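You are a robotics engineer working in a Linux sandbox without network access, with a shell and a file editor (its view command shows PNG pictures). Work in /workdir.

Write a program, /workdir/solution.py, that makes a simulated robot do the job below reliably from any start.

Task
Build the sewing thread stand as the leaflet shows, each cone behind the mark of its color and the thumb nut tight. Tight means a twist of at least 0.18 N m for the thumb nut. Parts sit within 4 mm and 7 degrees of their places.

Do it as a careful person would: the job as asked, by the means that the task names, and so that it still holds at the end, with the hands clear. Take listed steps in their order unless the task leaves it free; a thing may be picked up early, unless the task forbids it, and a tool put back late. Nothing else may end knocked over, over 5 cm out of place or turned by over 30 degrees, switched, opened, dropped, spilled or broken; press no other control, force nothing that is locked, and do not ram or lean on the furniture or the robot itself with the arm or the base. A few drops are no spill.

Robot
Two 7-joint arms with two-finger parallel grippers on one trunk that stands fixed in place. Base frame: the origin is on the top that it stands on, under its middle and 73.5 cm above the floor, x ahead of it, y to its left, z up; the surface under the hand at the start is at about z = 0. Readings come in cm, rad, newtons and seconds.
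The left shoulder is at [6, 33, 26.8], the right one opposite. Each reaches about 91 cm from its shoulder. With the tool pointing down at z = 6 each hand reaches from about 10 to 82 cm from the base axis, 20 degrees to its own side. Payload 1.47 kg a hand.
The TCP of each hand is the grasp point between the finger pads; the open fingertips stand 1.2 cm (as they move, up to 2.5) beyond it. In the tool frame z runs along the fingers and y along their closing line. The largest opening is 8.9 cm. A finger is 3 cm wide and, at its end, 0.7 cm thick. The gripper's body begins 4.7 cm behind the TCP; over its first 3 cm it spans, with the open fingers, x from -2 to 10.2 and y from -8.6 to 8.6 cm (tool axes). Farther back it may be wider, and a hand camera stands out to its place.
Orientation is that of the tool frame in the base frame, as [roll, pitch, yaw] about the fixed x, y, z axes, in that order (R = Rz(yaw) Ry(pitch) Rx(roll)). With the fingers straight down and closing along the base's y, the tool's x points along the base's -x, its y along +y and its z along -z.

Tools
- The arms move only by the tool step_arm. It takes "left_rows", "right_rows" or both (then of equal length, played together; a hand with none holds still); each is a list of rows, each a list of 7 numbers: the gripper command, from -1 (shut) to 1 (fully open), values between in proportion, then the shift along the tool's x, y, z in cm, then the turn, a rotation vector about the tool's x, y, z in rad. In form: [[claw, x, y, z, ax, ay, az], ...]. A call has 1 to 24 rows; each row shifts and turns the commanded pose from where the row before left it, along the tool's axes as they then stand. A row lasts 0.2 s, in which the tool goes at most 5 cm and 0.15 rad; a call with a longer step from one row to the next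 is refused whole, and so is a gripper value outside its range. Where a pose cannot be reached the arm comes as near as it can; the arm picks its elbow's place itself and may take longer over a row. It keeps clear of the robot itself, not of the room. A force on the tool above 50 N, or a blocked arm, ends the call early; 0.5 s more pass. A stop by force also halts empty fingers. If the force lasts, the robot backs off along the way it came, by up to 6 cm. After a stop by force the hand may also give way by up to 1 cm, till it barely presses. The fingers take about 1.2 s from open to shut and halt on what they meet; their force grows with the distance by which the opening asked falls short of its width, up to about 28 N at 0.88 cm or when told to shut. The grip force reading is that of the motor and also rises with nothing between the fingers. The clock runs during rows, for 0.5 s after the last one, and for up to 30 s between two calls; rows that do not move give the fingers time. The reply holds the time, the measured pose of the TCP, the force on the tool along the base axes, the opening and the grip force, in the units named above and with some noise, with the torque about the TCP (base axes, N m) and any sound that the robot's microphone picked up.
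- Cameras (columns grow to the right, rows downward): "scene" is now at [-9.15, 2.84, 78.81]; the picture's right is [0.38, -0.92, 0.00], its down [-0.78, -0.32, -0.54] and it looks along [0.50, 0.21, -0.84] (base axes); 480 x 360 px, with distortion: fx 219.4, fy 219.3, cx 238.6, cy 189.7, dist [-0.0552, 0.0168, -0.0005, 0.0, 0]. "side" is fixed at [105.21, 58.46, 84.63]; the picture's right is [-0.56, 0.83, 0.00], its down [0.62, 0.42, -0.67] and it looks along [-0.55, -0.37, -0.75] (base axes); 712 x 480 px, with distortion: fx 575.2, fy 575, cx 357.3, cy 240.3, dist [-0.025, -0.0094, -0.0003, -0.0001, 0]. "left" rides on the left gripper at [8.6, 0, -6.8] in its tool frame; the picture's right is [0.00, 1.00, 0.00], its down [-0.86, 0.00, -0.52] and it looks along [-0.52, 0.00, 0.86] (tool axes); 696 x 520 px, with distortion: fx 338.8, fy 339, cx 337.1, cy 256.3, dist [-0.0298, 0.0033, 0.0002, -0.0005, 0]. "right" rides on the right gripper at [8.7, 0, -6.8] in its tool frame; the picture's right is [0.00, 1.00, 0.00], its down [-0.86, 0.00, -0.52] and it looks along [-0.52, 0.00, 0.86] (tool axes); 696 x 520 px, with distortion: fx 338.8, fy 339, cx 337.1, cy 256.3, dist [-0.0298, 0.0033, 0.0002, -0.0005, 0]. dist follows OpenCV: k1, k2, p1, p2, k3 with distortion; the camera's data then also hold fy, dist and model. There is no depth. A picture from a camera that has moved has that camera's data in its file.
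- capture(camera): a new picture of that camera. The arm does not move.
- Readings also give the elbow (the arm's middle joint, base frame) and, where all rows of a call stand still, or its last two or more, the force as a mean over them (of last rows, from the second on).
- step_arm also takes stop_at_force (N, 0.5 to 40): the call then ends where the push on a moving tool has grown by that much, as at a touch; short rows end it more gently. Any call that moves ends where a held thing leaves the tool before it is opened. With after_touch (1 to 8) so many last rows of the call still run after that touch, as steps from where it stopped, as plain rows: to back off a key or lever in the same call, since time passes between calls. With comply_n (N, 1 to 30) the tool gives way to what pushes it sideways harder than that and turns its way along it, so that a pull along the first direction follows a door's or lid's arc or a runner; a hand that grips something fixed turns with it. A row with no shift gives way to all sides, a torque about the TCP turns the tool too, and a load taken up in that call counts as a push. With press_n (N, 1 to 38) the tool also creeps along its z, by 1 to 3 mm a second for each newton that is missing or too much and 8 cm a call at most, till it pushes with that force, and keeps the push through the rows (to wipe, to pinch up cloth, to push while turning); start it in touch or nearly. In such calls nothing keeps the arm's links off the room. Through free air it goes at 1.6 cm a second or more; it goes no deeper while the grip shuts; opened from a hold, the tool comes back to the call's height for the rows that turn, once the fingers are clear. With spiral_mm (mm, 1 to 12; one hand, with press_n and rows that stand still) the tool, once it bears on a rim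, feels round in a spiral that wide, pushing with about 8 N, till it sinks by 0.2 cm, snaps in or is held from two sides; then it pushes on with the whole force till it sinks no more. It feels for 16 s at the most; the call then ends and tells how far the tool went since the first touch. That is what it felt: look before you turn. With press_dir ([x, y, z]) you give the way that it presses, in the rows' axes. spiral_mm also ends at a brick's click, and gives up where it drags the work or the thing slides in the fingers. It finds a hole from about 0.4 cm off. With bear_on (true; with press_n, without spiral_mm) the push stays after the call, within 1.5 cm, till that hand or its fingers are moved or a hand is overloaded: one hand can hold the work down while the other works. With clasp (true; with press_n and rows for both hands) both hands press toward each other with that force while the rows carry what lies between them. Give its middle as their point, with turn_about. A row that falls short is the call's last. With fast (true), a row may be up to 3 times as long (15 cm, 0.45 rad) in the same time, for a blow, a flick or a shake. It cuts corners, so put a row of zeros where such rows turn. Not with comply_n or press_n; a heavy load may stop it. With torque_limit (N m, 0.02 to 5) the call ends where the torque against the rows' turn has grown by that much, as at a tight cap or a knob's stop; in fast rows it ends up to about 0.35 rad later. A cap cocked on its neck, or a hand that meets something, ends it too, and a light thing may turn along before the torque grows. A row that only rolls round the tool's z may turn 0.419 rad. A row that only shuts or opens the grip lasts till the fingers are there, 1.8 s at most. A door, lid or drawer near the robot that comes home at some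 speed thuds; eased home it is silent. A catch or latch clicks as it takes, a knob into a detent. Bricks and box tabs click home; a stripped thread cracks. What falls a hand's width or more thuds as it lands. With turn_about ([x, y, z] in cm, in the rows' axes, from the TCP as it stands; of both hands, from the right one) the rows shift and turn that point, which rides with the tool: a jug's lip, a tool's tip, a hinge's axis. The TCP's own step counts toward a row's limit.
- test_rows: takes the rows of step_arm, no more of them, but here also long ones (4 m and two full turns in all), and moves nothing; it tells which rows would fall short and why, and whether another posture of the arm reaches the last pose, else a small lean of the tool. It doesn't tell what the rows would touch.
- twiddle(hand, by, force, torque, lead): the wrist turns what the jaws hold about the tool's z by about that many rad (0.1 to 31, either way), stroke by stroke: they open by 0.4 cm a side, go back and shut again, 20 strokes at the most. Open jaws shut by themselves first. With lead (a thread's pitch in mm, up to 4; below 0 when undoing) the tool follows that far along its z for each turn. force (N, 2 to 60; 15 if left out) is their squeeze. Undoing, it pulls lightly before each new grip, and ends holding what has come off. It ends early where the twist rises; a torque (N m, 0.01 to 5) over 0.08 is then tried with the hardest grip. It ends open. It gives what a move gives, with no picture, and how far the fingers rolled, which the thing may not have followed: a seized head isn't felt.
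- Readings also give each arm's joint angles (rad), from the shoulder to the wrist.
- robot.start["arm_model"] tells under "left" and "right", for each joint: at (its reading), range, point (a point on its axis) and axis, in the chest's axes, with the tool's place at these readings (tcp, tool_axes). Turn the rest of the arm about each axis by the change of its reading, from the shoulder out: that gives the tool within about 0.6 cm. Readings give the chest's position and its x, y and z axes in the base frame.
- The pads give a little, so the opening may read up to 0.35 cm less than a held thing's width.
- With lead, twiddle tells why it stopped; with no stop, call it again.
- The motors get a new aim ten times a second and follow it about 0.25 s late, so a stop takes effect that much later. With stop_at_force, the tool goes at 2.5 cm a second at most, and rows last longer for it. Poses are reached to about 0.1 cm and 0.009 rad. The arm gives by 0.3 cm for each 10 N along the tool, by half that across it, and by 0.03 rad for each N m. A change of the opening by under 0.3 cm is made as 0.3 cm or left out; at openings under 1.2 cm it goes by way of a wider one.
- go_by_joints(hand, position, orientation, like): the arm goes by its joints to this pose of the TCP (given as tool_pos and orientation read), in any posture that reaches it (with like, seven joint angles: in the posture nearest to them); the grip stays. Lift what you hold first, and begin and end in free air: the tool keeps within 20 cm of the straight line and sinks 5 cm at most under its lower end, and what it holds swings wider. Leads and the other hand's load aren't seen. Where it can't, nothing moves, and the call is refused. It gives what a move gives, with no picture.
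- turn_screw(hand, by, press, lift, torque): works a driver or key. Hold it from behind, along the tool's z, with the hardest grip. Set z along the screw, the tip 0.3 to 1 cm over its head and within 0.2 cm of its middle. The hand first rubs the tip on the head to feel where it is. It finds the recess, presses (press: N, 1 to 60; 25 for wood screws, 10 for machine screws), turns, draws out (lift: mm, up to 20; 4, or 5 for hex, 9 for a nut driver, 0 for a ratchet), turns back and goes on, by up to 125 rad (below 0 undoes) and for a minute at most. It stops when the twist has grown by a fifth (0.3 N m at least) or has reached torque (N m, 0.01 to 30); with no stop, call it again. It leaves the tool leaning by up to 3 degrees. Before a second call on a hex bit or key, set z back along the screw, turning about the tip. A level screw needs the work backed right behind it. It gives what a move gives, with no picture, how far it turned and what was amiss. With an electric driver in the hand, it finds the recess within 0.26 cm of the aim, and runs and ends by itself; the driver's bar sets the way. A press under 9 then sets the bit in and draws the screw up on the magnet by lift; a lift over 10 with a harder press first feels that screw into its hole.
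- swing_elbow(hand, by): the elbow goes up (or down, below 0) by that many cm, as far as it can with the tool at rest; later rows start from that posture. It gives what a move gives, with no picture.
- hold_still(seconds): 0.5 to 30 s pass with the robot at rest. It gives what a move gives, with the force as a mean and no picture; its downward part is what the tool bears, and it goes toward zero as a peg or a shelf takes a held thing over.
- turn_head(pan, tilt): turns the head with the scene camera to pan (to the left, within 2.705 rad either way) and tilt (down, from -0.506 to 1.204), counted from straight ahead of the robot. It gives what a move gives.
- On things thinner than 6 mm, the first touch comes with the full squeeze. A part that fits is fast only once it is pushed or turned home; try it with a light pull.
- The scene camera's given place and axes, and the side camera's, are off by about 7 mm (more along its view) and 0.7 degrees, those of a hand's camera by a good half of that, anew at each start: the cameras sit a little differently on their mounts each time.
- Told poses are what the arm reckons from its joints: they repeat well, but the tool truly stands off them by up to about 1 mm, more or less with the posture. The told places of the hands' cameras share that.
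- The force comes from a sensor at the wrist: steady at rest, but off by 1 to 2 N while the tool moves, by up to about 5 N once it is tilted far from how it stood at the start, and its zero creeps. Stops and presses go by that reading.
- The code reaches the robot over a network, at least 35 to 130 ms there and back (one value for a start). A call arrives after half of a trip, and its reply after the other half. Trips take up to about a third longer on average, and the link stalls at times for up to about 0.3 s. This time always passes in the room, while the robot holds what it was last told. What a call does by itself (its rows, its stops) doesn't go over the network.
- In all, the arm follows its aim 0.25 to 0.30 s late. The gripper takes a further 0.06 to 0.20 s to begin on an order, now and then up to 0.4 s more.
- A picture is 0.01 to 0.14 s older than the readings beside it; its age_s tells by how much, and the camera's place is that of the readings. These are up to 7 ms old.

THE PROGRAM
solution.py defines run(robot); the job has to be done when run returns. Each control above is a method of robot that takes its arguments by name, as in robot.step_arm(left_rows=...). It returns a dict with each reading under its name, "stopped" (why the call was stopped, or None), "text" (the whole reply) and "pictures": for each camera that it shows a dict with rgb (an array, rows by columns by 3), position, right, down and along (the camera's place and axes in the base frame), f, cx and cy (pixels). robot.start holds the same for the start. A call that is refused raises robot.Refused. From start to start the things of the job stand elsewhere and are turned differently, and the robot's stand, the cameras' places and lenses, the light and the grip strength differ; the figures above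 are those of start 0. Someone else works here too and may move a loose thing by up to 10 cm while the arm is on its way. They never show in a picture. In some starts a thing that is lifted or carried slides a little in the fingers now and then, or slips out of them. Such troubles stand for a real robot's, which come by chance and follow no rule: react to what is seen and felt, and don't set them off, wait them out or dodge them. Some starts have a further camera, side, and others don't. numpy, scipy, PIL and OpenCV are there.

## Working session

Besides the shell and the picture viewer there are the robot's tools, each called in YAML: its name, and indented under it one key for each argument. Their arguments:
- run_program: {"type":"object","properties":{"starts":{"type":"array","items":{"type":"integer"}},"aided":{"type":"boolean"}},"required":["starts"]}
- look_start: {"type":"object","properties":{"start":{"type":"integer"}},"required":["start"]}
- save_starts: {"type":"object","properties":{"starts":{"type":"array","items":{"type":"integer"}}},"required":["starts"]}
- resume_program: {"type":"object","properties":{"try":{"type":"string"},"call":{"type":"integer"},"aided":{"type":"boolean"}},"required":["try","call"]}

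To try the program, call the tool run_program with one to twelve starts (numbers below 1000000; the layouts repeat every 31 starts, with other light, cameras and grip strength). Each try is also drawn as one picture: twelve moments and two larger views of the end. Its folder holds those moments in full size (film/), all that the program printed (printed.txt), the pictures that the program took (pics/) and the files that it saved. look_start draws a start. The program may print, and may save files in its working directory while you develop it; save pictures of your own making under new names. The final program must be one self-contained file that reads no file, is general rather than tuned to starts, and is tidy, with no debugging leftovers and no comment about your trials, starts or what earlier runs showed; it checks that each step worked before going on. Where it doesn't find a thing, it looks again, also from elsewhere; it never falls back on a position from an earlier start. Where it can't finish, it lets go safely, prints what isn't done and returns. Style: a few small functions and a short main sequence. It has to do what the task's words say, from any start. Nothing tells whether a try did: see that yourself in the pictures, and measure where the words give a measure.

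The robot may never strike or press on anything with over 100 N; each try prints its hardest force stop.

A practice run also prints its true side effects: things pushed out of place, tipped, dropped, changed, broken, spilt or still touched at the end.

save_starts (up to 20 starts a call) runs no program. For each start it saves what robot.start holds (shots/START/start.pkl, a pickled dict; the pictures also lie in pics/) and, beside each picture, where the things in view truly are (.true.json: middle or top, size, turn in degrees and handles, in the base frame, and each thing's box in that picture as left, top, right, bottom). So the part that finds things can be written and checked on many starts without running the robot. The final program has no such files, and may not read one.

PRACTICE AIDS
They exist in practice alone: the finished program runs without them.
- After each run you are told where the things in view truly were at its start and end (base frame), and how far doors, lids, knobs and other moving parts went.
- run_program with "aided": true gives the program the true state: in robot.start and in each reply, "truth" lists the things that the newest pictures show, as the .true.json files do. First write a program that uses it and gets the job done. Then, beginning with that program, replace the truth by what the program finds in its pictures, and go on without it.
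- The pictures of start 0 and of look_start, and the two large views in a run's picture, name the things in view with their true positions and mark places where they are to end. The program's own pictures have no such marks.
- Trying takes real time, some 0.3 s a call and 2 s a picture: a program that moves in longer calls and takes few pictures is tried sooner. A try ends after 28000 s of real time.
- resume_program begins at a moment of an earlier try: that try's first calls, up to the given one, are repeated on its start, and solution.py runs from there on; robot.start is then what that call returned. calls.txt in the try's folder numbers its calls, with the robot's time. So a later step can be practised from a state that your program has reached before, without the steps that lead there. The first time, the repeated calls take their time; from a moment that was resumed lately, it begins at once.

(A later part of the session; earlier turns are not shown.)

```bash
cd /workdir; cat src/d_search.py src/e_arm.py
```

```text
# ---------------------------------------------------------- finding things

def standing(heights=(0, BOARD_TOP), yaws=(0,)):
    return [shift(z=z) @ turn(z=yaw) for z in heights for yaw in yaws]


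def resting(shape, tilt):
    """A tilted shape that rests on the level of its frame, its middle over the origin."""
    pose = tilt @ shift(z=-shape.height / 2)
    return shift(z=-apply(pose, shape.skin)[:, 2].min()) @ pose


def tumbled(shape, yaw_step, tilts, rolls=(np.eye(4),)):
    """How a shape may come to lie on the table, the board or the foot."""
    lies = [resting(shape, turn(y=tilt) @ roll) for tilt in tilts for roll in rolls]
    levels = standing((0, BOARD_TOP, BOARD_TOP + PLATE_TOP), range(0, 360, yaw_step))
    return [level @ lie for level in levels for lie in lies]


class Search(NamedTuple):
    """How a kind of thing is looked for."""
    shape: Shape
    rests: list          # how it may stand
    pitch: float         # of the grid of places
    slack: tuple         # how far a place on that grid may be off
    least: float         # support that a match needs
    fallen: list = ()    # how it may lie
    sway: tuple = ()     # by how much it may be turned from that
    twins: tuple = (0,)  # turns about its axis after which it looks much the same
    left_end: int = 44   # of the grid


ASKEW = [shift(z=0.7) @ turn(z=yaw) @ turn(x=19) for yaw in range(0, 360, 45)]
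SEARCHES = {
    "leaflet": Search(LEAFLET, [shift(z=0.5) @ turn(z=yaw) @ turn(x=LEAFLET_SLOPE) for yaw in range(132, 229, 4)],
                      1.5, (1, 1, 0.5, 0.02, 0.04, 0.04), 0.55, left_end=16),
    "board": Search(BOARD, standing([0], range(0, 360, 3)), 2.0, (1.2, 1.2, 0.1, 0.002, 0.002, 0.03), 0.35),
    "foot": Search(FOOT, standing([BOARD_TOP], range(0, 360, 6)), 1.2, (0.7, 0.7, 0.5, 0.02, 0.02, 0.06), 0.55),
    "cone": Search(CONE, standing(), 0.7, (0.4, 0.4, 0.3, 0.06, 0.06, 0), 0.62,
                   tumbled(CONE, 12, (0, 20, 45, 65, 80, 95, 110, 130, 180)), (0.12, 0.12, 0)),
    "guide": Search(GUIDE, standing([2.1], range(0, 180, 5)), 0.9, (0.6, 0.4, 0.4, 0.03, 0.02, 0.05), 0.55,
                    tumbled(GUIDE, 6, (0, 6, 13, 22, 32, 43), [turn(x=x) for x in (0, 40, -40, 90)]),
                    (0.3, 0.06, 0.05)),
    "mast": Search(MAST, standing([BOARD_TOP], range(0, 180, 15)), 0.6, (0.3, 0.3, 0.2, 0.02, 0.02, 0.1), 0.45,
                   tumbled(MAST, 6, (60, 70, 79, 87, 95, 103, 112), [turn(z=z) for z in (0, 90)]),
                   (0.06, 0.06, 0.25), twins=(0, 90)),
    "holder": Search(HOLDER, standing() + ASKEW, 0.6, (0.4, 0.4, 0.4, 0.15, 0.15, 0), 0.58,
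                     tumbled(HOLDER, 18, (0, 20, 42, 66, 90, 114, 140, 180)), (0.18, 0.18, 0)),
    "nut": Search(NUT, standing(), 0.5, (0.3, 0.3, 0.3, 0.06, 0.06, 0), 0.62,
                  tumbled(NUT, 24, (0, 30, 60, 90, 120, 150, 180)), (0.22, 0.22, 0)),
    "spindle": Search(SPINDLE, standing([BOARD_TOP]), 0.35, (0.2, 0.2, 0.1, 0.02, 0.02, 0), 0.42,
                      tumbled(SPINDLE, 8, (45, 60, 71, 81, 90)), (0.07, 0.07, 0))}


def middle(thing):
    return (thing.pose @ shift(z=thing.shape.height / 2))[:3, 3]


def coincide(a, b):
    """Whether two things of one kind would take up the same room."""
    inside = b.shape.distance(apply(inv(b.pose) @ a.pose, a.shape.skin)).min() < -0.6
    return inside or norm(middle(a) - middle(b)) < 1.8


def is_taken(points, things):
    """Which points lie within one of the things; the board's cups and blocks hold parts."""
    inside = [other.shape.distance(apply(inv(other.pose), np.atleast_2d(points))) < 0.1
              for other in things if other.name != "board"]
    return np.any(inside + [np.zeros(len(np.atleast_2d(points)), bool)], 0)


def grid(search, right_end=-40):
    return np.array([(x, y, 0) for x in np.arange(-2, 98, search.pitch)
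                     for y in np.arange(right_end, search.left_end, search.pitch)])


def leeway_of(search, fallen):
    """How far a pose from the grid may be off, and the point of the thing that it then turns about."""
    slack = (*[0.6 * search.pitch] * 3, *search.sway) if fallen else search.slack
    return slack, shift(z=fallen * search.shape.height / 2)


def sweep(search, views, spots, rests, spacing=2.0):
    """Of all ways to rest on all spots the likeliest poses, `spacing` apart, the best first."""
    def ranked(poses, count, tolerance):
        poses = np.float32(poses).reshape(-1, 4, 4)
        scores = np.hstack([[view.closeness(shape, chunk, thin(usual, count), tolerance).mean(1) for view in views]
                            for chunk in np.array_split(poses, len(poses) // 2000 + 1)])
        return poses[np.argsort(-np.sort(scores, 0)[-3 - 2 * fallen:].sum(0))]

    def distinct(poses, count):
        best = []
        while len(poses) and len(best) < count:
            best.append(poses[0].astype(float))
            poses = poses[norm((poses - poses[0])[:, :3], axis=1) @ [0, 0, 2 * fallen, 1] > spacing]
        return best

    shape, eye, fallen = search.shape, np.array([3.0, 3.0, 30.0]), rests is search.fallen
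    usual = np.flatnonzero(fallen | ~shape.hides(shape.edges(eye)[0], eye, -0.03))
    (slack, pivot), rough = leeway_of(search, fallen), 1.5 + 6 * search.pitch
    poses = ranked(np.float32(frame(np.c_[spots, 0 * spots]))[:, None] @ np.float32(rests), 17, rough)
    poses = np.array(distinct(ranked(poses[:20000], 60, rough), 120))[:, None]
    nudges = pivot @ frame(0.6 * RANDOM.normal(size=(100, 6)) * slack) @ inv(pivot)
    return distinct(ranked(poses @ nudges, 60, rough / 2), 30)


def standing_poses(search, views, known):
    """Where a thing seems to stand as it usually does, the likeliest place first."""
    spots = grid(search, -14)
    poses = sweep(search, views, spots[~is_taken(spots + [0, 0, 1.5], known)], search.rests)
    return [pose for pose in poses if not is_taken(middle(Thing("", search.shape, pose)), known)]


def busy_spots(search, views):
    """The spots round which most edges gather."""
    spots, heat = grid(search), 0
    for view in views:
        density = cv2.GaussianBlur(view.edge.astype(np.float32), (0, 0), 9)
        heat += np.sqrt(map_coordinates(density, view.project(shift(z=2.0), spots).T[::-1], order=0))
    return spots[np.argsort(-heat)[:500000 // len(search.fallen)]]


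def fit_to(views, name, guess, known, fallen=False):
    """The thing near a guess that the views show best, and their support; 0 if it cannot be there."""
    search = SEARCHES[name]
    slack, pivot = leeway_of(search, fallen)
    poses = [locate(search.shape, views, guess @ turn(z=twin), slack, known, guess @ pivot) for twin in search.twins]
    seen, pose = max(((support(search.shape, pose, views, known), pose) for pose in poses), key=lambda fit: fit[0])
    thing = Thing(name, search.shape, pose)
    skin = apply(thing.pose, thing.shape.skin)
    sunk = -min([0] + [other.shape.solids[0].distance(apply(inv(other.pose), skin)).min()
                       for other in known if name in KINDS and other.name not in KINDS])
    afloat = name in KINDS and all(other.shape.distance(apply(inv(other.pose), skin)).min() > 0.7 for other in known)
    doubled = any(coincide(thing, other) for other in known if other.name == name)
    thing.pose = shift(z=sunk) @ thing.pose
    return thing, 0 if sunk > 0.45 or afloat or doubled else seen


def pick(fits, count, least):
    """Of fits (thing, quality), up to `count` good ones at different places, the best first."""
    found = []
    for thing, quality in sorted(fits, key=lambda fit: -fit[1]):
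        if len(found) < count and quality > least and not any(coincide(thing, other) for other in found):
            found.append(thing)
    return found


def find(name, count, views, known):
    """Up to `count` things of one name that stand as usual, apart from those already known."""
    guesses = standing_poses(SEARCHES[name], views, known)[:4 * count + 4]
    return pick([fit_to(views, name, pose, known) for pose in guesses], count, SEARCHES[name].least)


def fit_fallen(name, views, news, guesses, known):
    """Fits of a part that may lie in any way; those that match the unexplained edges, `news`, rank higher."""
    fits = [fit_to(views, name, pose, known, fallen=True) for pose in guesses]
    return [(thing, quality - min(0.27, 2 / 3 * (quality - support(thing.shape, thing.pose, news, known))))
            for thing, quality in fits if quality > 0 and not is_taken(middle(thing), known)]


def calibrate(views, poses):
    """The camera's true mount and the foot's pose, from the foot's pose as each view shows it."""
    def unpack(x):
        return views[0].mount @ frame(x[:6]), poses[0] @ frame(x[6:])

    def errors(x):
        mount, foot = unpack(x)
        as_seen = views[0].mount @ inv(mount)
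        return np.hstack([0.5 * x[:3], 30 * x[3:6]] + [
            misses(view, FOOT, view.tool @ as_seen @ inv(view.tool) @ foot, *match)
            for view, match in zip(views, matches)])

    matches = [snap_all(FOOT, pose, [view], (), 1.5)[0] for view, pose in zip(views, poses)]
    rough = least_squares(errors, np.zeros(12)).x
    return unpack(least_squares(errors, rough, loss="cauchy", f_scale=0.4).x)


HUES = {"red": 3.0, "yellow": 48.0, "blue": 222.0}


def name_colours(samples):
    """A different colour name for each set of RGB samples."""
    def mismatch(rgb, colour):
        hue = cv2.cvtColor(np.median(rgb, 0).astype(np.float32)[None, None], cv2.COLOR_RGB2HSV)[0, 0, 0]
        return abs((hue - HUES[colour] + 180) % 360 - 180)

    return min(permutations(HUES, len(samples)), key=lambda names: sum(map(mismatch, samples, names)))


def colours_at(views, pose, points, others=()):
    return np.vstack([view.sample(view.project(pose, points)[view.shows(pose, points, others)]) for view in views])


# ----------------------------------------------------------------- the arms

FULL_GAP = 8.9


class Arm:
    """One arm: its readings, its kinematics and its moves."""

    def __init__(self, robot, side):
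        self.robot, self.side, self.state = robot, side, robot.start
        model = robot.start["arm_model"][side]
        chest = pose_from(robot.start["chest position"], robot.start["chest axes"])
        self.points = apply(chest, np.array(model["point"]))
        self.axes = model["axis"] / norm(model["axis"], axis=1, keepdims=True) @ chest[:3, :3].T
        self.model_joints, self.model_tool = np.array(model["at"]), chest @ pose_from(model["tcp"], model["tool_axes"])
        self.limits = np.array(model["range"]) + [0.06, -0.06]
        camera = robot.start["pictures"][side]
        self.mount = inv(self.pose) @ pose_from(camera["position"], [camera[k] for k in ("right", "down", "along")])
        self.opening, self.held, self.in_hand = FULL_GAP, None, None
        self.approach, self.snags = self.pose, []    # where it last came in from, and where that went wrong

    @property
    def pose(self):
        axes = Rotation.from_euler("xyz", self.state[self.side + "_orientation"]).as_matrix()
        return pose_from(self.state[self.side + "_tool_pos"], axes.T)

    @property
    def gap(self):
        return self.state[self.side + "_finger_gap"]

    @property
    def joints(self):
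        return np.array(self.state[self.side + "_joint angles"])

    def forward(self, joints):
        """The tool's pose, and a point and the axis of each joint."""
        turns = Rotation.from_rotvec(self.axes * (joints - self.model_joints)[:, None]).as_matrix()
        moved, offset, points, axes = np.eye(3), np.zeros(3), [], []
        for point, axis, rotation in zip(self.points, self.axes, turns):
            points.append(moved @ point + offset)
            axes.append(moved @ axis)
            offset, moved = offset + moved @ (point - rotation @ point), moved @ rotation
        return pose_from(offset, moved.T) @ self.model_tool, np.array(points), np.array(axes)

    def elbow_up(self, pose):
        """A rough posture for a pose."""
        wrist = pose[:3, 3] - 18 * pose[:3, 2] - self.points[0]
        reach = np.clip(norm(wrist[:2]), 20, 70)
        joints = np.array([np.arctan2(wrist[1], wrist[0]) * self.axes[0, 2],
                           (reach - 45) / 28, 0, 3.4 - reach / 32, 0, 1.2, 0])
        tool, _, axes = self.forward(joints)
        joints[6] = np.arctan2(*(pose[:3, 0] @ tool[:3, [1, 0]])) * np.sign(axes[6] @ tool[:3, 2])
        return joints

    def solve(self, pose, near=None):
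        """Joint angles for a pose, near the given ones or else with the elbow up; None if there are none."""
        joints, ease = self.elbow_up(pose) if near is None else near, np.array([1, 1, 0.15, 1, 1, 1, 1])
        for _ in range(25):
            tool, points, axes = self.forward(joints)
            error = np.r_[(pose - tool)[:3, 3] / 30, step_of(pose @ inv(tool))[3:]]
            if np.abs(error).max() < 5e-4:
                return joints
            slopes = np.r_[np.cross(axes, tool[:3, 3] - points).T / 30, axes.T] * ease
            change = ease * (slopes.T @ np.linalg.solve(slopes @ slopes.T + 1e-4 * np.eye(6), error))
            joints = np.clip(joints + change / max(1, 2 * np.abs(change).max()), *self.limits.T)
        return None

    def links(self, joints):
        """Points along the arm from the elbow to the hand."""
        tool, points, _ = self.forward(joints)
        knots = [points[3], points[4], *apply(tool, np.array([[0, 0, -25], [0, 0, -17]]))]
        return np.vstack([np.linspace(a, b, n) for a, b, n in zip(knots, knots[1:], (10, 3, 3))])

    def order(self, control, **arguments):
        """Call a control and take in its readings; tells why the call was stopped, if it was."""
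        try:
            self.state = getattr(self.robot, control)(**arguments)
        except self.robot.Refused as refusal:
            raise NoWay(f"the {self.side} arm refused a move: {refusal}") from None
        if self.held:
            self.held.pose = self.pose @ self.in_hand
            if self.gap < 0.2 or "left the tool" in str(self.state["stopped"]):
                thing, self.held = self.held, None
                raise Lost(f"the {thing.name} slipped out", thing)
        return self.state["stopped"]

    def hold(self, thing, in_hand):
        self.held, self.in_hand = thing, in_hand
        thing.pose = self.pose @ in_hand

    def swing(self, pose, joints):
        """Go by the joints, through free air."""
        angles = Rotation.from_matrix(pose[:3, :3]).as_euler("xyz")
        if self.order("go_by_joints", hand=self.side, position=pose[:3, 3].tolist(),
                      orientation=angles.tolist(), like=joints.tolist()):
            raise Setback(f"the {self.side} arm was stopped on its way")

    def follow(self, poses, force=None):
        """Go through the poses, one to a row; tells why it stopped early, if it did."""
        rows = [[self.claw(), *step_of(inv(a) @ b).tolist()] for a, b in zip([self.pose, *poses], poses)]
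        guard = {"stop_at_force": force} if force else {}
        for first in range(0, len(rows), 24):
            if self.order("step_arm", **{self.side + "_rows": rows[first:first + 24]}, **guard):
                return self.state["stopped"]
        return None

    def slide(self, pose, pace=2.0, force=None):
        """Go in a straight line, `pace` cm a row."""
        return self.follow(line(self.pose, pose, pace)[1:], force)

    def carry(self, start, end):
        """Take the tool gently along the way that it has when the joints go from `start` to `end`."""
        way = [self.forward(joints)[0] for joints in np.linspace(start, end, 11)]
        count = max(len(line(a, b, 0.25, 0.01)) for a, b in zip(way, way[1:])) + 1
        if self.follow([self.forward(joints)[0] for joints in np.linspace(start, end, count + 1)[1:]]):
            raise Setback(f"the {self.side} arm was stopped on its way")
        sag = self.forward(end)[1][3, 2] - self.forward(self.joints)[1][3, 2]
        if sag > 5:
            self.order("swing_elbow", hand=self.side, by=float(sag))

    def claw(self):
        return float(2 * self.opening / FULL_GAP - 1)

    def grip(self, opening):
        self.opening = min(opening, FULL_GAP)
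        self.order("step_arm", **{self.side + "_rows": [[self.claw(), 0, 0, 0, 0, 0, 0]]})

    def look(self):
        self.order("hold_still", seconds=0.5)
        return View(self.robot.capture(camera=self.side)["pictures"][self.side], self.pose, self.mount, self.gap)


def pose_from(position, axes):
    pose = np.eye(4)
    u, _, v = np.linalg.svd(np.transpose(axes))
    pose[:3, :3], pose[:3, 3] = u @ v, position
    return pose


def line(start, end, spacing, angle=0.08):
    """Poses in a straight line from `start` to `end`, at most `spacing` and `angle` apart."""
    step = step_of(inv(start) @ end)
    count = int(max(norm(step[:3]) / spacing, norm(step[3:]) / angle)) + 1
    return list(start @ frame(np.linspace(0, 1, count + 1)[:, None] * step))
```

```bash
cd /workdir; cat src/f_plan.py src/g_bench.py
```

```text
# ----------------------------------------------------------------- planning

# By how many degrees the fingers may be askew, so that they turn the part as they close.
STRAIGHT, SLANTED = (0,), (10, -10, 18, -18)


def crowding(points, margins, obstacles):
    """Near 0 in free space; infinite where a point is nearer to a thing than its margin."""
    total, margins = 0.0, np.broadcast_to(margins, len(points))
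    for thing in obstacles:
        local = apply(inv(thing.pose), points)
        near = thing.shape.bounds.distance(local) < 4 * margins
        room = np.min(thing.shape.distance(local[near]) / margins[near], initial=4.0)
        if room < 1:
            return np.inf
        total += room ** -2 - 1 / 16
    return total


def swept(poses, skin):
    return np.vstack([apply(pose, skin) for pose in poses])


def hand_crowding(poses, gap, obstacles):
    skin = hand_shape(round(min(gap, FULL_GAP), 1)).skin
    margins = np.interp(skin[:, 2], [-8, -1.5], [0.8, 0.2])
    return crowding(swept(poses, skin), np.tile(margins, len(poses)), obstacles)


def strain(arm, pose, obstacles):
    """How awkward a pose is for the arm; infinite if it is out of reach or blocked."""
    joints = arm.solve(pose)
    if joints is None:
        return np.inf
    to_limit = np.abs(arm.limits - joints[:, None]).min(1)
    awkward = np.exp(-4 * to_limit).sum() + np.exp(-6 * abs(joints[5])) + np.exp(4 * (0.45 - joints[3]))
    awkward += sum(8 * np.exp(-0.5 * apart(snag, pose, 8)) for snag in arm.snags)
    return awkward + abs(joints[2]) + 0.3 * crowding(arm.links(joints), 6.0, obstacles)


def grasp_pose(grip, lean):
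    """The tool's pose in the part's frame."""
    cos, sin = np.cos(np.radians(lean)), np.sin(np.radians(abs(lean)))
    past_axis = 1.1 * min(abs(lean) / 45, 1) * cos + 0.4 * sin if grip.bite is None else grip.bite - 1.5 * abs(cos)
    tips = shift(np.sign(lean) * past_axis - grip.along, 0, grip.tips + 1.5 * sin)
    return grip.base @ tips @ hand_turn(0, lean) @ shift(z=-fingertip(grip.width))


def backed_off(pose):
    return shift(z=3.5) @ pose @ shift(z=-6.5)


def hovering(pose, depth, side):
    """Above and beside a place, so that the camera sees it past the held part."""
    across = pose[:3, 1]
    ahead = np.cross([0, 0, 1], across)
    return shift(*(3.5 * side * across - 4.0 * ahead + [0, 0, depth + 2.0])) @ pose


def best_of(arm, options, gap, obstacles):
    """Of options (result, the tool's way), the one with most room and ease, and its cost."""
    costs = [hand_crowding([pose for leg in zip(way, way[1:]) for pose in line(*leg, 2.5)], gap, obstacles)
             if np.isfinite(hand_crowding(way[-1:], gap, obstacles)) else np.inf for _, way in options]
    best = None, np.inf
    for k in np.argsort(costs):
        cost = costs[k]
        for pose in options[k][1][::-1]:
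            cost += strain(arm, pose, obstacles) / len(options[k][1]) if cost < best[1] else 0
        if cost < best[1]:
            best = options[k][0], cost
    return best


class Goal(NamedTuple):
    """Where a part is to go."""
    places: Callable    # gives for a grip the poses that will do
    depth: float        # how far it goes straight down to them
    slants: tuple = STRAIGHT


class Plan(NamedTuple):
    """How a part is taken."""
    grip: Grip
    opening: float
    heading: np.ndarray    # a turn after which the part looks the same, and the grip's slant
    grasp: np.ndarray      # the tool's pose in the part's frame after that turn


def plan_take(arm, thing, grasp, opening, obstacles, slant=0):
    """The turn of the part's frame with which to apply a grasp, and its cost."""
    options, pads = [], grasp @ shift(z=fingertip(opening) - 0.5)
    for heading in KINDS[thing.name].turns @ pads @ turn(x=slant) @ inv(pads):
        tool = thing.pose @ heading @ grasp
        if tool[2, 2] < -0.3:
            options.append((heading, [backed_off(tool), tool, shift(z=3.0) @ tool, tool]))
    return best_of(arm, options, opening, obstacles)


def plan_put(arm, thing, grip, grasp, goal, obstacles, leeway=0.0):
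    """The place for a part with the tool's pose to look at it from, and the cost."""
    options = []
    for place, side in product(goal.places(grip), (1, -1)):
        tool = shift(z=leeway) @ place @ grasp
        hover, over = hovering(tool, goal.depth, side), shift(z=goal.depth + 1.0) @ tool
        if tool[2, 2] < 0.3 and np.isfinite(
                crowding(swept(line(hover, over, 2.0) @ inv(grasp), thing.shape.skin), 0.5, obstacles)):
            options.append(((place, hover), [hover, over, tool, backed_off(tool), tool]))
    return best_of(arm, options, grip.width + 1.4, obstacles)


def plan_carry(arm, thing, goal, obstacles):
    """A plan with which the arm can both take the thing and bring it to the goal, or None."""
    best, least, rank = None, np.inf, 0
    others = [other for other in obstacles if other is not thing]
    for slant, spare, grip in product(goal.slants, (2.0, 0.9), KINDS[thing.name].grips):
        for lean in grip.leans if goal.places(grip) and not (slant and spare > 1) else ():
            if least < 0.25 * rank + 0.6:
                return best
            dip = ((grip.width + spare) / 2 + 0.75) * np.sin(np.radians(abs(slant)))
            grasp = grasp_pose(grip, lean) @ shift(z=min(0, 0.15 - dip))
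            heading, cost = plan_take(arm, thing, grasp, grip.width + spare, others, slant)
            if cost < least:
                cost += 0.25 * rank + plan_put(arm, thing, grip, grasp, goal, others)[1]
            if cost < least:
                best, least = Plan(grip, grip.width + spare, heading, grasp), cost
            rank += 1
    return best


def carried_skin(arm):
    """Points on the hand and what it holds, in the tool frame."""
    load = [apply(arm.in_hand, arm.held.shape.skin)] if arm.held else []
    return np.vstack([hand_shape(round(arm.gap, 1)).skin[::2], *load])


def way_is_clear(arm, start, end, margins, obstacles):
    """Whether hand and arm keep their margins when the joints go from `start` to `end`."""
    skin = carried_skin(arm)
    return all(np.isfinite(crowding(apply(arm.forward(joints)[0], skin), margins[0], obstacles)
                           + crowding(arm.links(joints), margins[1], obstacles))
               for joints in np.linspace(start, end, 4 + int(25 * np.abs(end - start).max()))[1:])


def raised(arm, pose, joints, height, margins, obstacles):
    """A stop over a pose at which hand and load are above `height`, or None."""
    rise = max(0, height - apply(pose, carried_skin(arm))[:, 2].min())
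    outward = (pose[:3, 3] - arm.points[0])[:2]
    to_mid_reach = outward / norm(outward) * np.sign(45 - norm(outward))
    for high in (shift(*pull * to_mid_reach, rise) @ pose for pull in (0, 6, 12, 18)):
        high_joints = arm.solve(high, joints)
        if high_joints is not None and way_is_clear(arm, joints, high_joints, margins, obstacles):
            return high, high_joints
    return None


def detours(arm, first, second):
    """Stops beside the way between two others, well within the table's edge."""
    side = np.cross((second[0] - first[0])[:3, 3], [0, 0, 1]) + 1e-9
    for offset, share in product((5, -5, 10, -10), (0.5, 0.75)):
        near = first[1] + share * (second[1] - first[1])
        pose = shift(*offset * side / norm(side)) @ arm.forward(near)[0]
        joints = arm.solve(pose, near)
        if joints is not None and pose[1, 3] < 26:
            yield [(pose, joints)]


def plan_route(arm, goal, obstacles):
    """Stops (pose, joints) from where the tool is to `goal`; a load stays low and goes round what it can."""
    usual, last = arm.solve(arm.pose), (goal, arm.solve(goal))
    here = arm.pose, usual if arm.held and usual is not None and abs(usual - arm.joints)[6] < 2 else arm.joints
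    for height in (5, 8, 11, 14, 20, 27, 33)[0 if arm.held else 4:] if last[1] is not None else ():
        second = raised(arm, *last, height, (0.35, 5.5), obstacles)
        first = raised(arm, *here, height, (0.35, 5.5), obstacles) or raised(arm, *here, height, (0.1, 4.0), obstacles)
        for between in chain([[]], detours(arm, first, second) if height < 14 else []) if first and second else ():
            stops = [first, *between, second]
            if all(way_is_clear(arm, a[1], b[1], (1.7 if height < 14 else 1.2, 5.5), obstacles)
                   for a, b in zip(stops, stops[1:])):
                return [here, *stops, last]
    raise NoWay("no clear way for the arm")


def travel(arm, stops):
    for (_, start), (pose, joints) in zip(stops, stops[1:]):
        if arm.held and apart(arm.pose, pose, 20) > 1.0:
            arm.carry(start, joints)
        if apart(arm.pose, pose, 20) > 1.0:
            arm.swing(pose, joints)


# ---------------------------------------------------------------- the bench

# The camera's places for a survey: x, y, z, and the hand's heading and lean.
SURVEY = [(50, 17, 40, 90, 18), (28, 20, 39, 80, 15), (22, 15, 38, 0, 18), (26, 17, 37, -80, 20),
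          (50, 18, 36, -90, 35), (72, 17, 37, -70, 25), (76, 12, 37, 0, 24), (73, 19, 37, 60, 20),
          (50, 15, 37, 0, 25)]
# The hand's headings and leans for close views.
ANGLES = [(100, -5), (-10, 50), (-100, -5), (0, -5), (70, 45), (-70, 45), (150, 25), (-150, 25)]
COUNTS = {"cone": 3, "guide": 1, "mast": 1, "holder": 3, "nut": 1, "spindle": 3}


class Bench:
    """What is known of the things on the bench."""

    def __init__(self, robot):
        self.arm, self.other_arm = Arm(robot, "left"), Arm(robot, "right")
        self.fixed = [Thing("table", TABLE, np.eye(4)), Thing("trunk", TRUNK, np.eye(4))]
        self.fixed += [Thing("pillar", PILLAR, shift(*arm.points[0, :2])) for arm in (self.arm, self.other_arm)]
        self.leaflet = self.board = self.foot = None
        self.loose, self.fitted, self.steps = [], {}, []
        self.bare_views = []    # of the first survey, with the parts blanked out
        self.grip = self.taken_from = self.lifted_to = None    # of the part that was taken last

    @property
    def parts(self):
        return [*self.fitted.values(), *self.loose]

    @property
    def things(self):
        return self.fixed + [thing for thing in (self.leaflet, self.board, self.foot) if thing] + self.parts

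    def around(self, thing):
        return [other for other in self.things if other is not thing]

    def missing(self, name):
        return COUNTS[name] - sum(part.name == name for part in self.parts)

    def missing_names(self):
        return [name for name in COUNTS for _ in range(self.missing(name))]

    def forget(self, thing):
        self.loose = [part for part in self.loose if part is not thing]
        self.fitted = {step: part for step, part in self.fitted.items() if part is not thing}

    def move_foot(self, pose):
        for thing in self.fitted.values():
            thing.pose = pose @ inv(self.foot.pose) @ thing.pose
        self.foot.pose = pose


def park(arm):
    """Lift an idle arm and draw it back to its own side."""
    high = shift(z=max(0, 40 - arm.pose[2, 3])) @ arm.pose
    aside = high.copy()
    aside[:3, 3] = 30, arm.points[0, 1], 42
    for pose in (high, aside):
        if arm.slide(pose, pace=4.0):
            raise Setback(f"the {arm.side} arm could not be parked")


def views_from(bench, poses, most=None):
    """Views from those of the tool's poses that the arm can get to."""
    views = []
    for pose in poses:
        with suppress(NoWay):
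            travel(bench.arm, plan_route(bench.arm, pose, bench.around(bench.arm.held)))
            views.append(bench.arm.look())
        if len(views) == most:
            break
    if not views:
        raise NoWay("no place to look from")
    return views


def views_round(bench, point, distance, most):
    """Views of a point from several sides."""
    back = shift(*-(bench.arm.mount @ shift(z=distance))[:3, 3] - [0, 0, 2])
    return views_from(bench, [shift(*point) @ hand_turn(*angles) @ back for angles in ANGLES], most)


def views_of_foot(bench, distance, most):
    return views_round(bench, (bench.foot.pose @ shift(0, -1.5, PLATE_TOP))[:3, 3], distance, most)


def overview(bench, scatter=0, rightward=0):
    """Views of the whole bench, from the usual places or from some cm off them."""
    places = SURVEY + scatter * RANDOM.uniform(-1, 1, (len(SURVEY), 5)) * [1, 1, 0.3, 5, 1.5]
    places += [0, -rightward, rightward / 4, 0, 0]
    return views_from(bench, [shift(x, y, z) @ hand_turn(heading, lean) @ shift(*-bench.arm.mount[:3, 3])
                              for x, y, z, heading, lean in places])


def first_sight_of_foot(views):
    """The foot's pose from single views, which need not yet agree."""
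    for view in views:
        for foot in find("foot", 1, [view], []):
            if len(view.visible_edges(FOOT, foot.pose)) > 0.7 * len(FOOT.rows):
                return foot.pose
    raise Setback("the foot was not found")


def calibrate_on_foot(bench, views, guess):
    """Correct the camera's mount so that all views agree on the foot."""
    sights = [(view, locate(FOOT, [view], guess, (0.7, 0.7, 0.7, 0.02, 0.02, 0.02))) for view in views
              if len(view.visible_edges(FOOT, guess)) > 0.5 * len(FOOT.rows)]
    sights = [(view, pose) for view, pose in sights if support(FOOT, pose, [view]) > 0.55]
    if len(sights) < 3:
        raise Setback("the foot was seen too seldom")
    mount, pose = calibrate(*zip(*sights))
    for view in views:
        view.mount = mount
    if np.mean([support(FOOT, pose, [view]) > 0.5 for view, _ in sights]) < 0.7:
        raise Setback("the views of the foot do not agree")
    bench.arm.mount, bench.foot = mount, Thing("foot", FOOT, pose)


def follow_foot(bench, views):
    """Correct the foot's pose, if it is still about where it was."""
    others = bench.around(bench.foot)
    pose = locate(FOOT, views, bench.foot.pose, (0.25, 0.25, 0.04, 0.002, 0.002, 0.015), others)
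    found = support(FOOT, pose, views, others) > 0.35
    if found:
        bench.move_foot(pose)
    return found


def find_furniture(bench, views):
    """The leaflet and the parts board."""
    for name in ("leaflet", "board"):
        found = find(name, 1, views, [])
        if not found and not getattr(bench, name):
            raise Setback(f"the {name} was not found")
        setattr(bench, name, found[0] if found else getattr(bench, name))


def find_parts(bench, views):
    """The missing parts that stand as usual."""
    for name in filter(bench.missing, COUNTS):
        bench.loose += find(name, bench.missing(name), views, bench.things)


def colour_cones(bench, views):
    thread = np.vstack([rod(1.5, 1.3, 2.0, 5.0).outline(height, 0.4)[0] for height in (0, 0.5, 1)])
    samples = {cone: colours_at(views, cone.pose, thread, bench.around(cone))
               for cone in bench.parts if cone.name == "cone" and cone is not bench.arm.held}
    seen = {cone: rgb for cone, rgb in samples.items() if len(rgb)}
    for cone, colour in zip(seen, name_colours(list(seen.values()))):
        cone.colour = colour


def hunt(bench, name, views):
    """Look for a part that has fallen or been moved, and check likely places from close by."""
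    def unexplained(some_views):
        cups = Thing("cups", CUPS, bench.board.pose)
        return [view.unexplained([cups, *bench.parts], bench.bare_views) for view in some_views]

    search, known, news = SEARCHES[name], bench.things, unexplained(views)
    guesses = standing_poses(search, views, known)[:6]
    guesses += sweep(search, news, busy_spots(search, news), search.fallen)[:12]
    for hint in pick(fit_fallen(name, views, news, guesses, known), 3, 0.15):
        close = views_round(bench, middle(hint), 25, 3)
        news, spots = unexplained(close), grid(search)
        guesses = sweep(search, news, spots[norm((spots - middle(hint))[:, :2], axis=1) < 3], search.fallen, 0.7)
        fits = fit_fallen(name, close, news, [hint.pose, *guesses[:16]], known)
        fits += fit_fallen(name, close, news, 4 * [best.pose for best in pick(fits, 1, 0.3)], known)
        found = pick(fits, 1, 0.45)
        if found:
            return found
    return []


def hunt_missing(bench, views):
    for name in bench.missing_names():
        bench.loose += hunt(bench, name, views)
    colour_cones(bench, views)


def get_ready(bench):
    """Calibrate the camera on the foot and list what is on the bench; gives the marks' colours."""
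    park(bench.other_arm)
    bench.arm.grip(FULL_GAP)
    views = overview(bench, 2 if bench.foot else 0)
    bench.loose = []
    calibrate_on_foot(bench, views, first_sight_of_foot(views))
    find_furniture(bench, views)
    find_parts(bench, views)
    if bench.missing_names():
        views += overview(bench, 8)
        find_parts(bench, views)
    colour_cones(bench, views)
    more = views + views_of_foot(bench, 21, 6)
    calibrate_on_foot(bench, more, bench.foot.pose)
    for thing in bench.loose:
        slack = np.divide(SEARCHES[thing.name].slack, 2)
        thing.pose = locate(thing.shape, more, thing.pose, slack, bench.around(thing))
    for view in views:
        view.contrast[view.covered_by(bench.loose)] = 0
    bench.bare_views = views
    spots = [np.array([[x + dx, MARK_Y, PLATE_TOP] for dx in (-0.7, 0, 0.7)]) for x in BOSSES]
    return name_colours([colours_at(more, bench.foot.pose, points) for points in spots])
```

```bash
cd /workdir; cat src/h_handle.py src/i_steps.py
```

```text
# ------------------------------------------------------ taking and putting

STANDING, LYING, ANY_WAY = 45, 135, 180    # tilts at which a part is set aside


def go_to(bench, pose):
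    bench.arm.approach = pose
    travel(bench.arm, plan_route(bench.arm, pose, bench.around(bench.arm.held)))


def sight(bench, views, thing, slack):
    """See from close views that a thing is still there, and correct its pose."""
    search, others = SEARCHES[thing.name], bench.around(thing)
    if not is_in_sight(thing.shape, thing.pose, views, others):
        return
    pose = locate(thing.shape, views, thing.pose, np.array(slack) * np.sign(search.slack), others)
    if support(thing.shape, pose, views, others) < 0.8 * search.least:
        raise Lost(f"the {thing.name} is not where it was", thing)
    thing.pose = pose


def reach_for(bench, thing, grasp, opening):
    """Bring the open fingers round a thing, looking at it before and on arrival."""
    arm = bench.arm
    arm.grip(opening)
    go_to(bench, backed_off(thing.pose @ grasp))
    sight(bench, [arm.look()], thing, (0.22, 0.22, 0.12, 0.02, 0.02, 0.02))
    goal = thing.pose @ grasp
    arm.slide(goal, pace=0.5, force=8)
    if norm((arm.pose - goal)[:3, 3]) > 0.4:
        raise Setback(f"the hand did not get to the {thing.name}")
    sight(bench, [arm.look()], thing, (0.12, 0.12, 0.08, 0.01, 0.01, 0.02))


def take(bench, thing, plan):
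    arm, grip = bench.arm, plan.grip
    reach_for(bench, thing, plan.heading @ plan.grasp, plan.opening)
    thing.pose = thing.pose @ plan.heading
    bench.forget(thing)
    bench.loose.append(thing)
    bench.grip, bench.taken_from = grip, thing.pose
    if grip.bite is not None and grip.bite < 0.3:
        arm.slide(arm.pose @ shift(z=0.35), pace=0.1, force=3)
    arm.grip(0)
    closed = arm.gap
    if abs(closed - grip.width) > 0.45:
        raise Setback(f"the fingers did not close on the {thing.name}")
    arm.hold(thing, between_pads(inv(arm.pose) @ thing.pose, inv(plan.grasp)))
    lift_clear(bench)
    bench.lifted_to = arm.pose
    if arm.gap < closed - 0.2:
        put_back(bench)
        raise Setback(f"the {thing.name} slid in the fingers as it was lifted")


def between_pads(seen, planned):
    """Flat pads keep of a part's offset from the planned grasp only what lies in their plane."""
    return frame(step_of(seen @ inv(planned)) * [1, 0, 1, 0, 1, 0]) @ planned


def lift_clear(bench):
    """Lift the held part straight up till it is clear of everything."""
    arm, thing = bench.arm, bench.arm.held
    for rise in np.arange(0.0, 12.0):
        if np.isfinite(crowding(apply(shift(z=rise) @ thing.pose, thing.shape.skin), 1.0, bench.around(thing))):
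            break
    if arm.slide(shift(z=rise + 0.5) @ arm.pose, pace=0.6, force=15):
        let_go(arm)
        raise Setback(f"the {thing.name} did not come up")


def check_grip(bench, view):
    """Measure how the part now sits in the fingers; its weight may have drawn it down or turned it."""
    arm, thing = bench.arm, bench.arm.held
    others, across = bench.around(thing), arm.pose[:3, 1]
    pads = pose_from((arm.pose @ shift(z=fingertip(arm.gap) - 0.8))[:3, 3],
                     [np.cross(across, [0, 0, 1]), across, [0, 0, 1]])
    guesses = [(0.0, (0.04, 0.02, 0.04, 0.004, 0.008, 0.004), 0.0),
               (0.0, (0.05, 0.03, 0.2, 0.005, 0.05, 0.005), 0.08),
               *[(drop, (0.06 + 0.1 * drop, 0.03, 0.3, 0.005, 0.15, 0.005), 0.16 + 0.03 * drop)
                 for drop in (0.0, 0.5, 1.0, 1.5, 2.0, 2.5)]]
    fits = []
    for drop, slack, doubt in guesses:
        pose = locate(thing.shape, [view], shift(z=-drop) @ thing.pose, slack, others, pads)
        fits.append((support(thing.shape, pose, [view], others) - doubt, pose))
    quality, pose = max(fits, key=lambda fit: fit[0])
    if quality < 0.7 * SEARCHES[thing.name].least:
        raise Setback(f"the {thing.name} is not seen in the hand")
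    arm.hold(thing, inv(arm.pose) @ pose)


def centre_on(arm, pose):
    """Bring the held part to a pose, its underside as exactly as the arm can."""
    if arm.slide(pose @ inv(arm.in_hand), pace=0.5, force=6):
        raise Setback(f"the {arm.held.name} bumped into something")
    for _ in range(2):
        error = (pose - arm.held.pose)[:2, 3]
        if norm(error) < 0.05:
            break
        arm.slide(shift(*0.7 * error) @ arm.pose)


def height_over(arm, pose):
    return (arm.held.pose - pose)[2, 3]


def lower_to(arm, pose, pace, force):
    """Lower the held part till it touches; tells how far it stays above `pose`."""
    arm.slide(shift(*(pose - arm.held.pose)[:3, 3] - [0, 0, 0.35]) @ arm.pose, pace, force)
    return height_over(arm, pose)


def let_go(arm):
    """Open the fingers and draw the hand back."""
    arm.held = None
    arm.grip(arm.gap + 1.4)
    if arm.slide(backed_off(arm.pose), pace=0.5, force=10):
        raise Setback("the hand caught on something")


def hover_by(bench, goal):
    """Carry the held part to beside its goal; gives the pose to put it there in."""
    arm, thing = bench.arm, bench.arm.held
    plan, _ = plan_put(arm, thing, bench.grip, inv(arm.in_hand), goal, bench.around(thing), leeway=0.2)
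    if plan is None:
        raise NoWay(f"no way to put the {thing.name} down")
    place, hover = plan
    go_to(bench, hover)
    return place


def set_down(bench, goal):
    arm = bench.arm
    place = hover_by(bench, goal)
    arm.slide(shift(z=goal.depth + 2.0) @ place @ inv(arm.in_hand), pace=0.5, force=6)
    lower_to(arm, shift(z=-0.4) @ place, 0.25, 4)
    let_go(arm)


def put_back(bench):
    """Put the held part down again as it was picked up."""
    if apart(bench.arm.pose, bench.lifted_to, 20) > 1.0:
        go_to(bench, bench.lifted_to)
    lower_to(bench.arm, bench.taken_from, 0.25, 4)
    let_go(bench.arm)


def free_spots(bench, thing, away_from):
    """Three places on the board for a thing: roomy, near it and away from another thing."""
    spots = [bench.board.pose @ shift(x, y, BOARD_TOP) for x in range(-30, 31, 3) for y in range(-8, 9, 2)]
    points = np.array([spot[:3, 3] for spot in spots])
    room = np.min([other.shape.distance(apply(inv(other.pose), points + [0, 0, 3 if other is bench.board else 0.7]))
                   * (2 if other is bench.board else 1) for other in bench.around(thing) if other.name != "table"], 0)
    merit = room.clip(None, 8) + 0.3 * norm(points - middle(away_from), axis=1).clip(None, 14) \
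        - 0.05 * norm(points - middle(thing), axis=1)
    return [spots[k] for k in np.argsort(-merit)[:7:3]]


def aside(bench, thing, away_from, most_tilt, slants=STRAIGHT):
    """The goal of setting a thing down on a free spot, tilted by `most_tilt` degrees at the most."""
    spots = free_spots(bench, thing, away_from)

    def places(grip):
        tilts = [tilt @ inv(grip.base) for tilt in grip.tilts]
        rests = [resting(thing.shape, tilt) for tilt in tilts if tilt_between(tilt, np.eye(4)) <= most_tilt]
        return [spot @ shift(z=0.4) @ yaw @ rest for spot in spots for yaw in ROUND[::2] for rest in rests]

    return Goal(places, 0.0, slants)


def set_aside(bench, thing, away_from, slants=STRAIGHT):
    """Move a thing to a free spot, standing if that can be; tells whether there was a way."""
    for goal in (aside(bench, thing, away_from, tilt, slants) for tilt in (STANDING, LYING, ANY_WAY)):
        plan = plan_carry(bench.arm, thing, goal, bench.things)
        if plan:
            take(bench, thing, plan)
            set_down(bench, goal)
            return True
    return False


def put_away(bench):
    """Get the held part out of the hand: onto a free spot, or else back where it came from."""
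    for tilt in (STANDING, LYING, ANY_WAY):
        with suppress(NoWay):
            return set_down(bench, aside(bench, bench.arm.held, bench.arm.held, tilt))
    return put_back(bench)


# -------------------------------------------------------------------- steps

THREAD_PITCH, TIGHT = 1.25, 0.25
PATIENCE = 10    # setbacks at one step
HOPS = [np.zeros(6)] * 2 + [np.array([r * np.sin(a), r * np.cos(a), 0, 0, 0, 0.025 * np.sin(3 * a)])
                            for r, n in ((0.13, 5), (0.24, 5)) for a in np.arange(n) * 2.5 + 5 * r]


@dataclass(eq=False)
class Step:
    """A part of the stand and its place on the foot, or on the part of an earlier step."""
    name: str
    place: np.ndarray
    onto: "Step" = None
    colour: str = ""

    def __str__(self):
        return f"{self.colour} {self.name}".strip()

    @property
    def level(self):
        """The height of the place over the foot's underside."""
        return self.place[2, 3] + (self.onto.level if self.onto else 0)

    @property
    def root(self):
        return self.onto.root if self.onto else self

    def takes(self, part):
        return (part.name, part.colour) == (self.name, self.colour)


def leaflet_steps(marks):
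    """The parts in the leaflet's order; of three alike, the middle one first."""
    mast = Step("mast", shift(0, SOCKET_Y, PLATE_TOP))
    spindles = {marks[k]: Step("spindle", shift(BOSSES[k], 0, PLATE_TOP)) for k in (1, 0, 2)}
    holders = [Step("holder", shift(z=1.4), spindle) for spindle in spindles.values()]
    cones = [Step("cone", shift(z=1.9), spindle, colour) for colour, spindle in spindles.items()]
    guide = Step("guide", shift(z=SADDLE_FLOOR), mast)
    return [mast, *spindles.values(), *holders, *cones, guide, Step("nut", shift(z=1.5), guide)]


def place_of(bench, step, above=0.0):
    """The part's pose at its place, or on its way there; mast and spindles stand loose and may lean."""
    foot = bench.foot.pose
    pose = upright(bench.fitted.get(step.onto, bench.foot).pose @ step.place @ shift(z=above), foot)
    return pose @ shift(z=step.level + above - (inv(foot) @ pose)[2, 3])


def is_seated(bench, step, pose):
    centre = shift(z=SEARCHES[step.name].shape.height / 2)
    offsets = [step_of(inv(place_of(bench, step) @ centre) @ pose @ heading @ centre)
               for heading in KINDS[step.name].turns]
    offset = min(offsets, key=lambda offset: norm(offset[3:]))
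    lowest = -1.05 if step.name == "nut" else -0.35
    return norm(offset[:2]) < 0.4 and lowest < offset[2] < 0.33 and norm(offset[3:5]) < 0.12 and abs(offset[5]) < 0.14


def is_gone(bench, step, views):
    """Whether the views show that a fitted part is no longer in its place."""
    thing = bench.fitted[step]
    others = bench.around(thing)
    if not is_in_sight(thing.shape, thing.pose, views, others):
        return False
    pose = locate(thing.shape, views, thing.pose, (0.1, 0.1, 0.1, 0.02, 0.02, 0), others)
    return support(thing.shape, pose, views, others) < 0.5 * SEARCHES[thing.name].least \
        or not is_seated(bench, step, pose)


def check_fitted(bench, views):
    """Follow the foot, and count as loose again what has left its place on it."""
    if not follow_foot(bench, views):
        for foot in find("foot", 1, views, [bench.leaflet]):
            bench.move_foot(foot.pose)
    for step in reversed(list(bench.fitted)):
        if is_gone(bench, step, views):
            bench.loose.append(bench.fitted.pop(step))


def check_loose(bench, views):
    """Keep the loose parts that are still about where they were."""
    for part in [part for part in bench.loose if part is not bench.arm.held]:
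        seen, quality = fit_to(views, part.name, part.pose, bench.around(part))
        if quality < SEARCHES[part.name].least:
            bench.forget(part)
        elif quality > support(part.shape, part.pose, views, bench.around(part)) + 0.05:
            part.pose = seen.pose


def check_place(bench, step, views):
    """A part that lies on or in the place of a step, confirmed from close by; as a list."""
    def found_in(some_views):
        guesses = [place_of(bench, step, above) for above in (0, 0.7, KINDS[step.name].depth)]
        fits = [fit_to(some_views, step.name, guess, bench.things) for guess in guesses]
        return pick(fits, 1, SEARCHES[step.name].least)

    hints = found_in(views)
    return hints and found_in(views_round(bench, middle(hints[0]), 25, 3))


def survey(bench):
    """Look the bench over again; where a part is missing, from other places too."""
    if not bench.arm.held:
        bench.arm.grip(FULL_GAP)
    views = overview(bench)
    find_furniture(bench, views)
    check_fitted(bench, views)
    check_loose(bench, views)
    for step in bench.steps:
        if step not in bench.fitted and step.onto in (None, *bench.fitted) and bench.missing(step.name):
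            bench.loose += check_place(bench, step, views)
    hunt_missing(bench, views)
    for scatter, rightward in ((8, 0), (4, 24)):
        if bench.missing_names():
            hunt_missing(bench, overview(bench, scatter, rightward))


def next_step(bench):
    return next((step for step in bench.steps if step not in bench.fitted), None)


def goal_of(bench, step):
    turns = [heading for heading in KINDS[step.name].turns if heading[2, 2] > 0]
    return Goal(lambda grip: [place_of(bench, step) @ heading for heading in turns], KINDS[step.name].depth)


def take_part(bench, step):
    """Take the nearest part for a step. Where it cannot be put in directly, make room and look again."""
    place, goal = place_of(bench, step), goal_of(bench, step)
    parts = sorted(filter(step.takes, bench.loose), key=lambda part: norm(middle(part) - place[:3, 3]))
    for part in parts:
        plan = plan_carry(bench.arm, part, goal, bench.things)
        if plan:
            return take(bench, part, plan)
        if make_room(bench, part, goal):
            raise Setback(f"the {step} could not be taken as it lay, so room was made")
    raise Lost(f"the {step} cannot be reached" if parts else f"no {step} was found")


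def stacks_near(bench, part):
    """The loose parts and the stacks of fitted ones round a part, the nearest first."""
    stacks = [[other] for other in bench.loose if other is not part]
    stacks += [[bench.fitted[step] for step in bench.steps if step.root is root and step in bench.fitted]
               for root in bench.fitted if root is root.root]
    gaps = [norm((middle(stack[0]) - middle(part))[:2]) for stack in stacks]
    return [stacks[k] for k in np.argsort(gaps) if gaps[k] < 15]


def make_room(bench, part, goal):
    """Set aside a part that cannot be put in as it lies, or what is in the way; tells whether it did."""
    def is_free_without(stack, target):
        return bool(plan_carry(bench.arm, part, target, [thing for thing in bench.things if thing not in stack]))

    for stack in stacks_near(bench, part):
        if stack[0] in bench.loose and is_free_without(stack, goal) and set_aside(bench, stack[0], part):
            return True
    for slants in (STRAIGHT, SLANTED):
        anywhere = aside(bench, part, part, ANY_WAY, slants)
        for _ in range(len(bench.steps) if is_free_without(bench.parts, anywhere) else 0):
            if set_aside(bench, part, part, slants):
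                return True
            stacks = sorted(stacks_near(bench, part), key=lambda stack: not is_free_without(stack, anywhere))
            if not any(set_aside(bench, stack[-1], part) for stack in stacks):
                break
    return False


def sight_place(bench, step, view):
    """Correct the pose of what the part of a step goes on."""
    post = bench.fitted.get(step.onto)
    foot_seen = step.name not in ("guide", "nut") and follow_foot(bench, [view])
    if post:
        wobble = (0.1, 0.1, 0.05, 0.01, 0.01, 0.03) if post.name == "guide" else (0.04, 0.04, 0.01, 0.025, 0.025, 0.05)
        sight(bench, [view], post, wobble)
        if not is_seated(bench, step.onto, post.pose):
            raise Lost(f"the {step.onto} has left its place", post)
    elif not foot_seen:
        raise Lost("the foot is not where it was")


def seat(bench, step, heading):
    """Thread the held part in and lower it home; where it lands on a rim, look again and hop aside."""
    arm, kind = bench.arm, KINDS[step.name]
    centre_on(arm, place_of(bench, step, kind.depth + 1.0) @ heading)
    for hop in HOPS:
        entry = place_of(bench, step, kind.depth) @ heading @ frame(hop)
        place = place_of(bench, step) @ heading @ frame(hop / 2)
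        if height_over(arm, entry) > -0.24:
            centre_on(arm, shift(z=0.35) @ entry)
            lower_to(arm, shift(z=-0.4) @ entry, 0.12, 4)
        else:
            centre_on(arm, shift(z=height_over(arm, place)) @ place)
        if height_over(arm, entry) < -0.24 and lower_to(arm, place, 0.25, 6) < kind.play:
            return
        arm.slide(shift(z=0.45) @ arm.pose)
        view = arm.look()
        check_grip(bench, view)
        with suppress(Lost):    # from here the part may hide its place
            sight_place(bench, step, view)
    raise Setback(f"the {step} did not go in")


def put_in(bench, step):
    """Fit a part to the stand and see that it sits in its place."""
    arm = bench.arm
    if arm.held and not step.takes(arm.held):
        put_away(bench)
    if not arm.held:
        take_part(bench, step)
    part = arm.held
    heading = inv(place_of(bench, step)) @ hover_by(bench, goal_of(bench, step))
    view = arm.look()
    check_grip(bench, view)
    sight_place(bench, step, view)
    seat(bench, step, heading)
    let_go(arm)
    sight(bench, [arm.look()], part, (0.1, 0.1, 0.1, 0.04, 0.04, 0.03))
    if not is_seated(bench, step, part.pose):
        raise Lost(f"the {step} does not sit in its place", part)
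    return part


def fit(bench, step):
    """Do one step; a part that slipped out over its place may be home already."""
    home = [part for part in filter(step.takes, bench.loose)
            if part is not bench.arm.held and is_seated(bench, step, part.pose)]
    part = home[0] if home else put_in(bench, step)
    if part.pose[2, 2] < 0:
        part.pose = part.pose @ flipped(part.shape)
    bench.loose.remove(part)
    bench.fitted[step] = part


def tighten(bench, step):
    """Turn the thumb nut down till it is tight on the guide arm."""
    arm, nut, grip = bench.arm, bench.fitted[step], KINDS["nut"].grips[0]
    nut.pose, grasp = upright(nut.pose, bench.foot.pose), grasp_pose(grip, 0)
    heading, _ = plan_take(arm, nut, grasp, grip.width + 2.0, bench.around(nut))
    if heading is None:
        raise Setback("the thumb nut cannot be reached from above")
    reach_for(bench, nut, heading @ grasp, grip.width + 2.0)
    arm.slide(upright(nut.pose, bench.foot.pose) @ heading @ grasp, pace=0.3, force=8)
    for _ in range(4):
        arm.order("twiddle", hand=arm.side, by=31, lead=THREAD_PITCH, torque=TIGHT)
        if "rose to the torque" in arm.state["text"]:
            break
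    else:
        raise Setback("the thumb nut does not get tight")
    let_go(arm)
    sight(bench, views_round(bench, middle(nut), 22, 2), nut, (0.1, 0.1, 0.6, 0.02, 0.02, 0))
    if (inv(place_of(bench, step.onto)) @ nut.pose)[2, 3] > GUIDE.height + 0.35:
        raise Setback("the thumb nut is not down on the guide arm")


def inspect(bench):
    """Look the finished stand over."""
    views = views_of_foot(bench, 36, 3)
    if not follow_foot(bench, views) or any(is_gone(bench, step, views) for step in bench.fitted):
        raise Lost("a part has left its place")


def build(bench):
    """Do what is still to do, in the leaflet's order."""
    if not bench.steps:
        bench.steps = leaflet_steps(get_ready(bench))
    while next_step(bench):
        fit(bench, next_step(bench))
    tighten(bench, bench.steps[-1])
    inspect(bench)


def recover(bench, setback):
    """After a setback: get the hand clear, set a part down for a new grip, and look everything over."""
    arm = bench.arm
    arm.snags.append(arm.approach)
    if isinstance(setback, Lost):
        bench.forget(setback.thing)
    if isinstance(setback, NoWay) and arm.pose[2, 3] < 25:
        arm.slide(shift(z=6.0) @ arm.pose, pace=0.5, force=8)
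    if arm.held:
        lift_clear(bench)
        if not isinstance(setback, Lost):
            put_away(bench)
    elif np.isinf(hand_crowding([arm.pose], FULL_GAP, bench.around(None))):
        let_go(arm)
    if bench.steps:
        survey(bench)


def give_up(bench):
    """Put down what the hand holds, get it clear and say what is not done."""
    arm = bench.arm
    for move in (lambda: arm.held and put_away(bench),
                 lambda: arm.held and lower_to(arm, shift(*arm.held.pose[:2, 3]), 0.5, 4),
                 lambda: let_go(arm)):
        try:
            move()
        except Setback as setback:
            print(f"While letting go: {setback}.")
    missing = [f"the {step} is not fitted" for step in bench.steps if step not in bench.fitted]
    print("Not done:", "; ".join(missing + ["the stand is not known to be tight and whole."]))


def run(robot):
    bench, setback, setbacks = Bench(robot), None, Counter()
    while max(setbacks.values(), default=0) < PATIENCE:
        try:
            if setback:
                recover(bench, setback)
            build(bench)
            print("The thread stand is built and its thumb nut is tight.")
            return
        except Setback as error:
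            setback = error.with_traceback(None)
            setbacks[next_step(bench)] += 1
            print(f"Setback: {error}.")
    give_up(bench)
```

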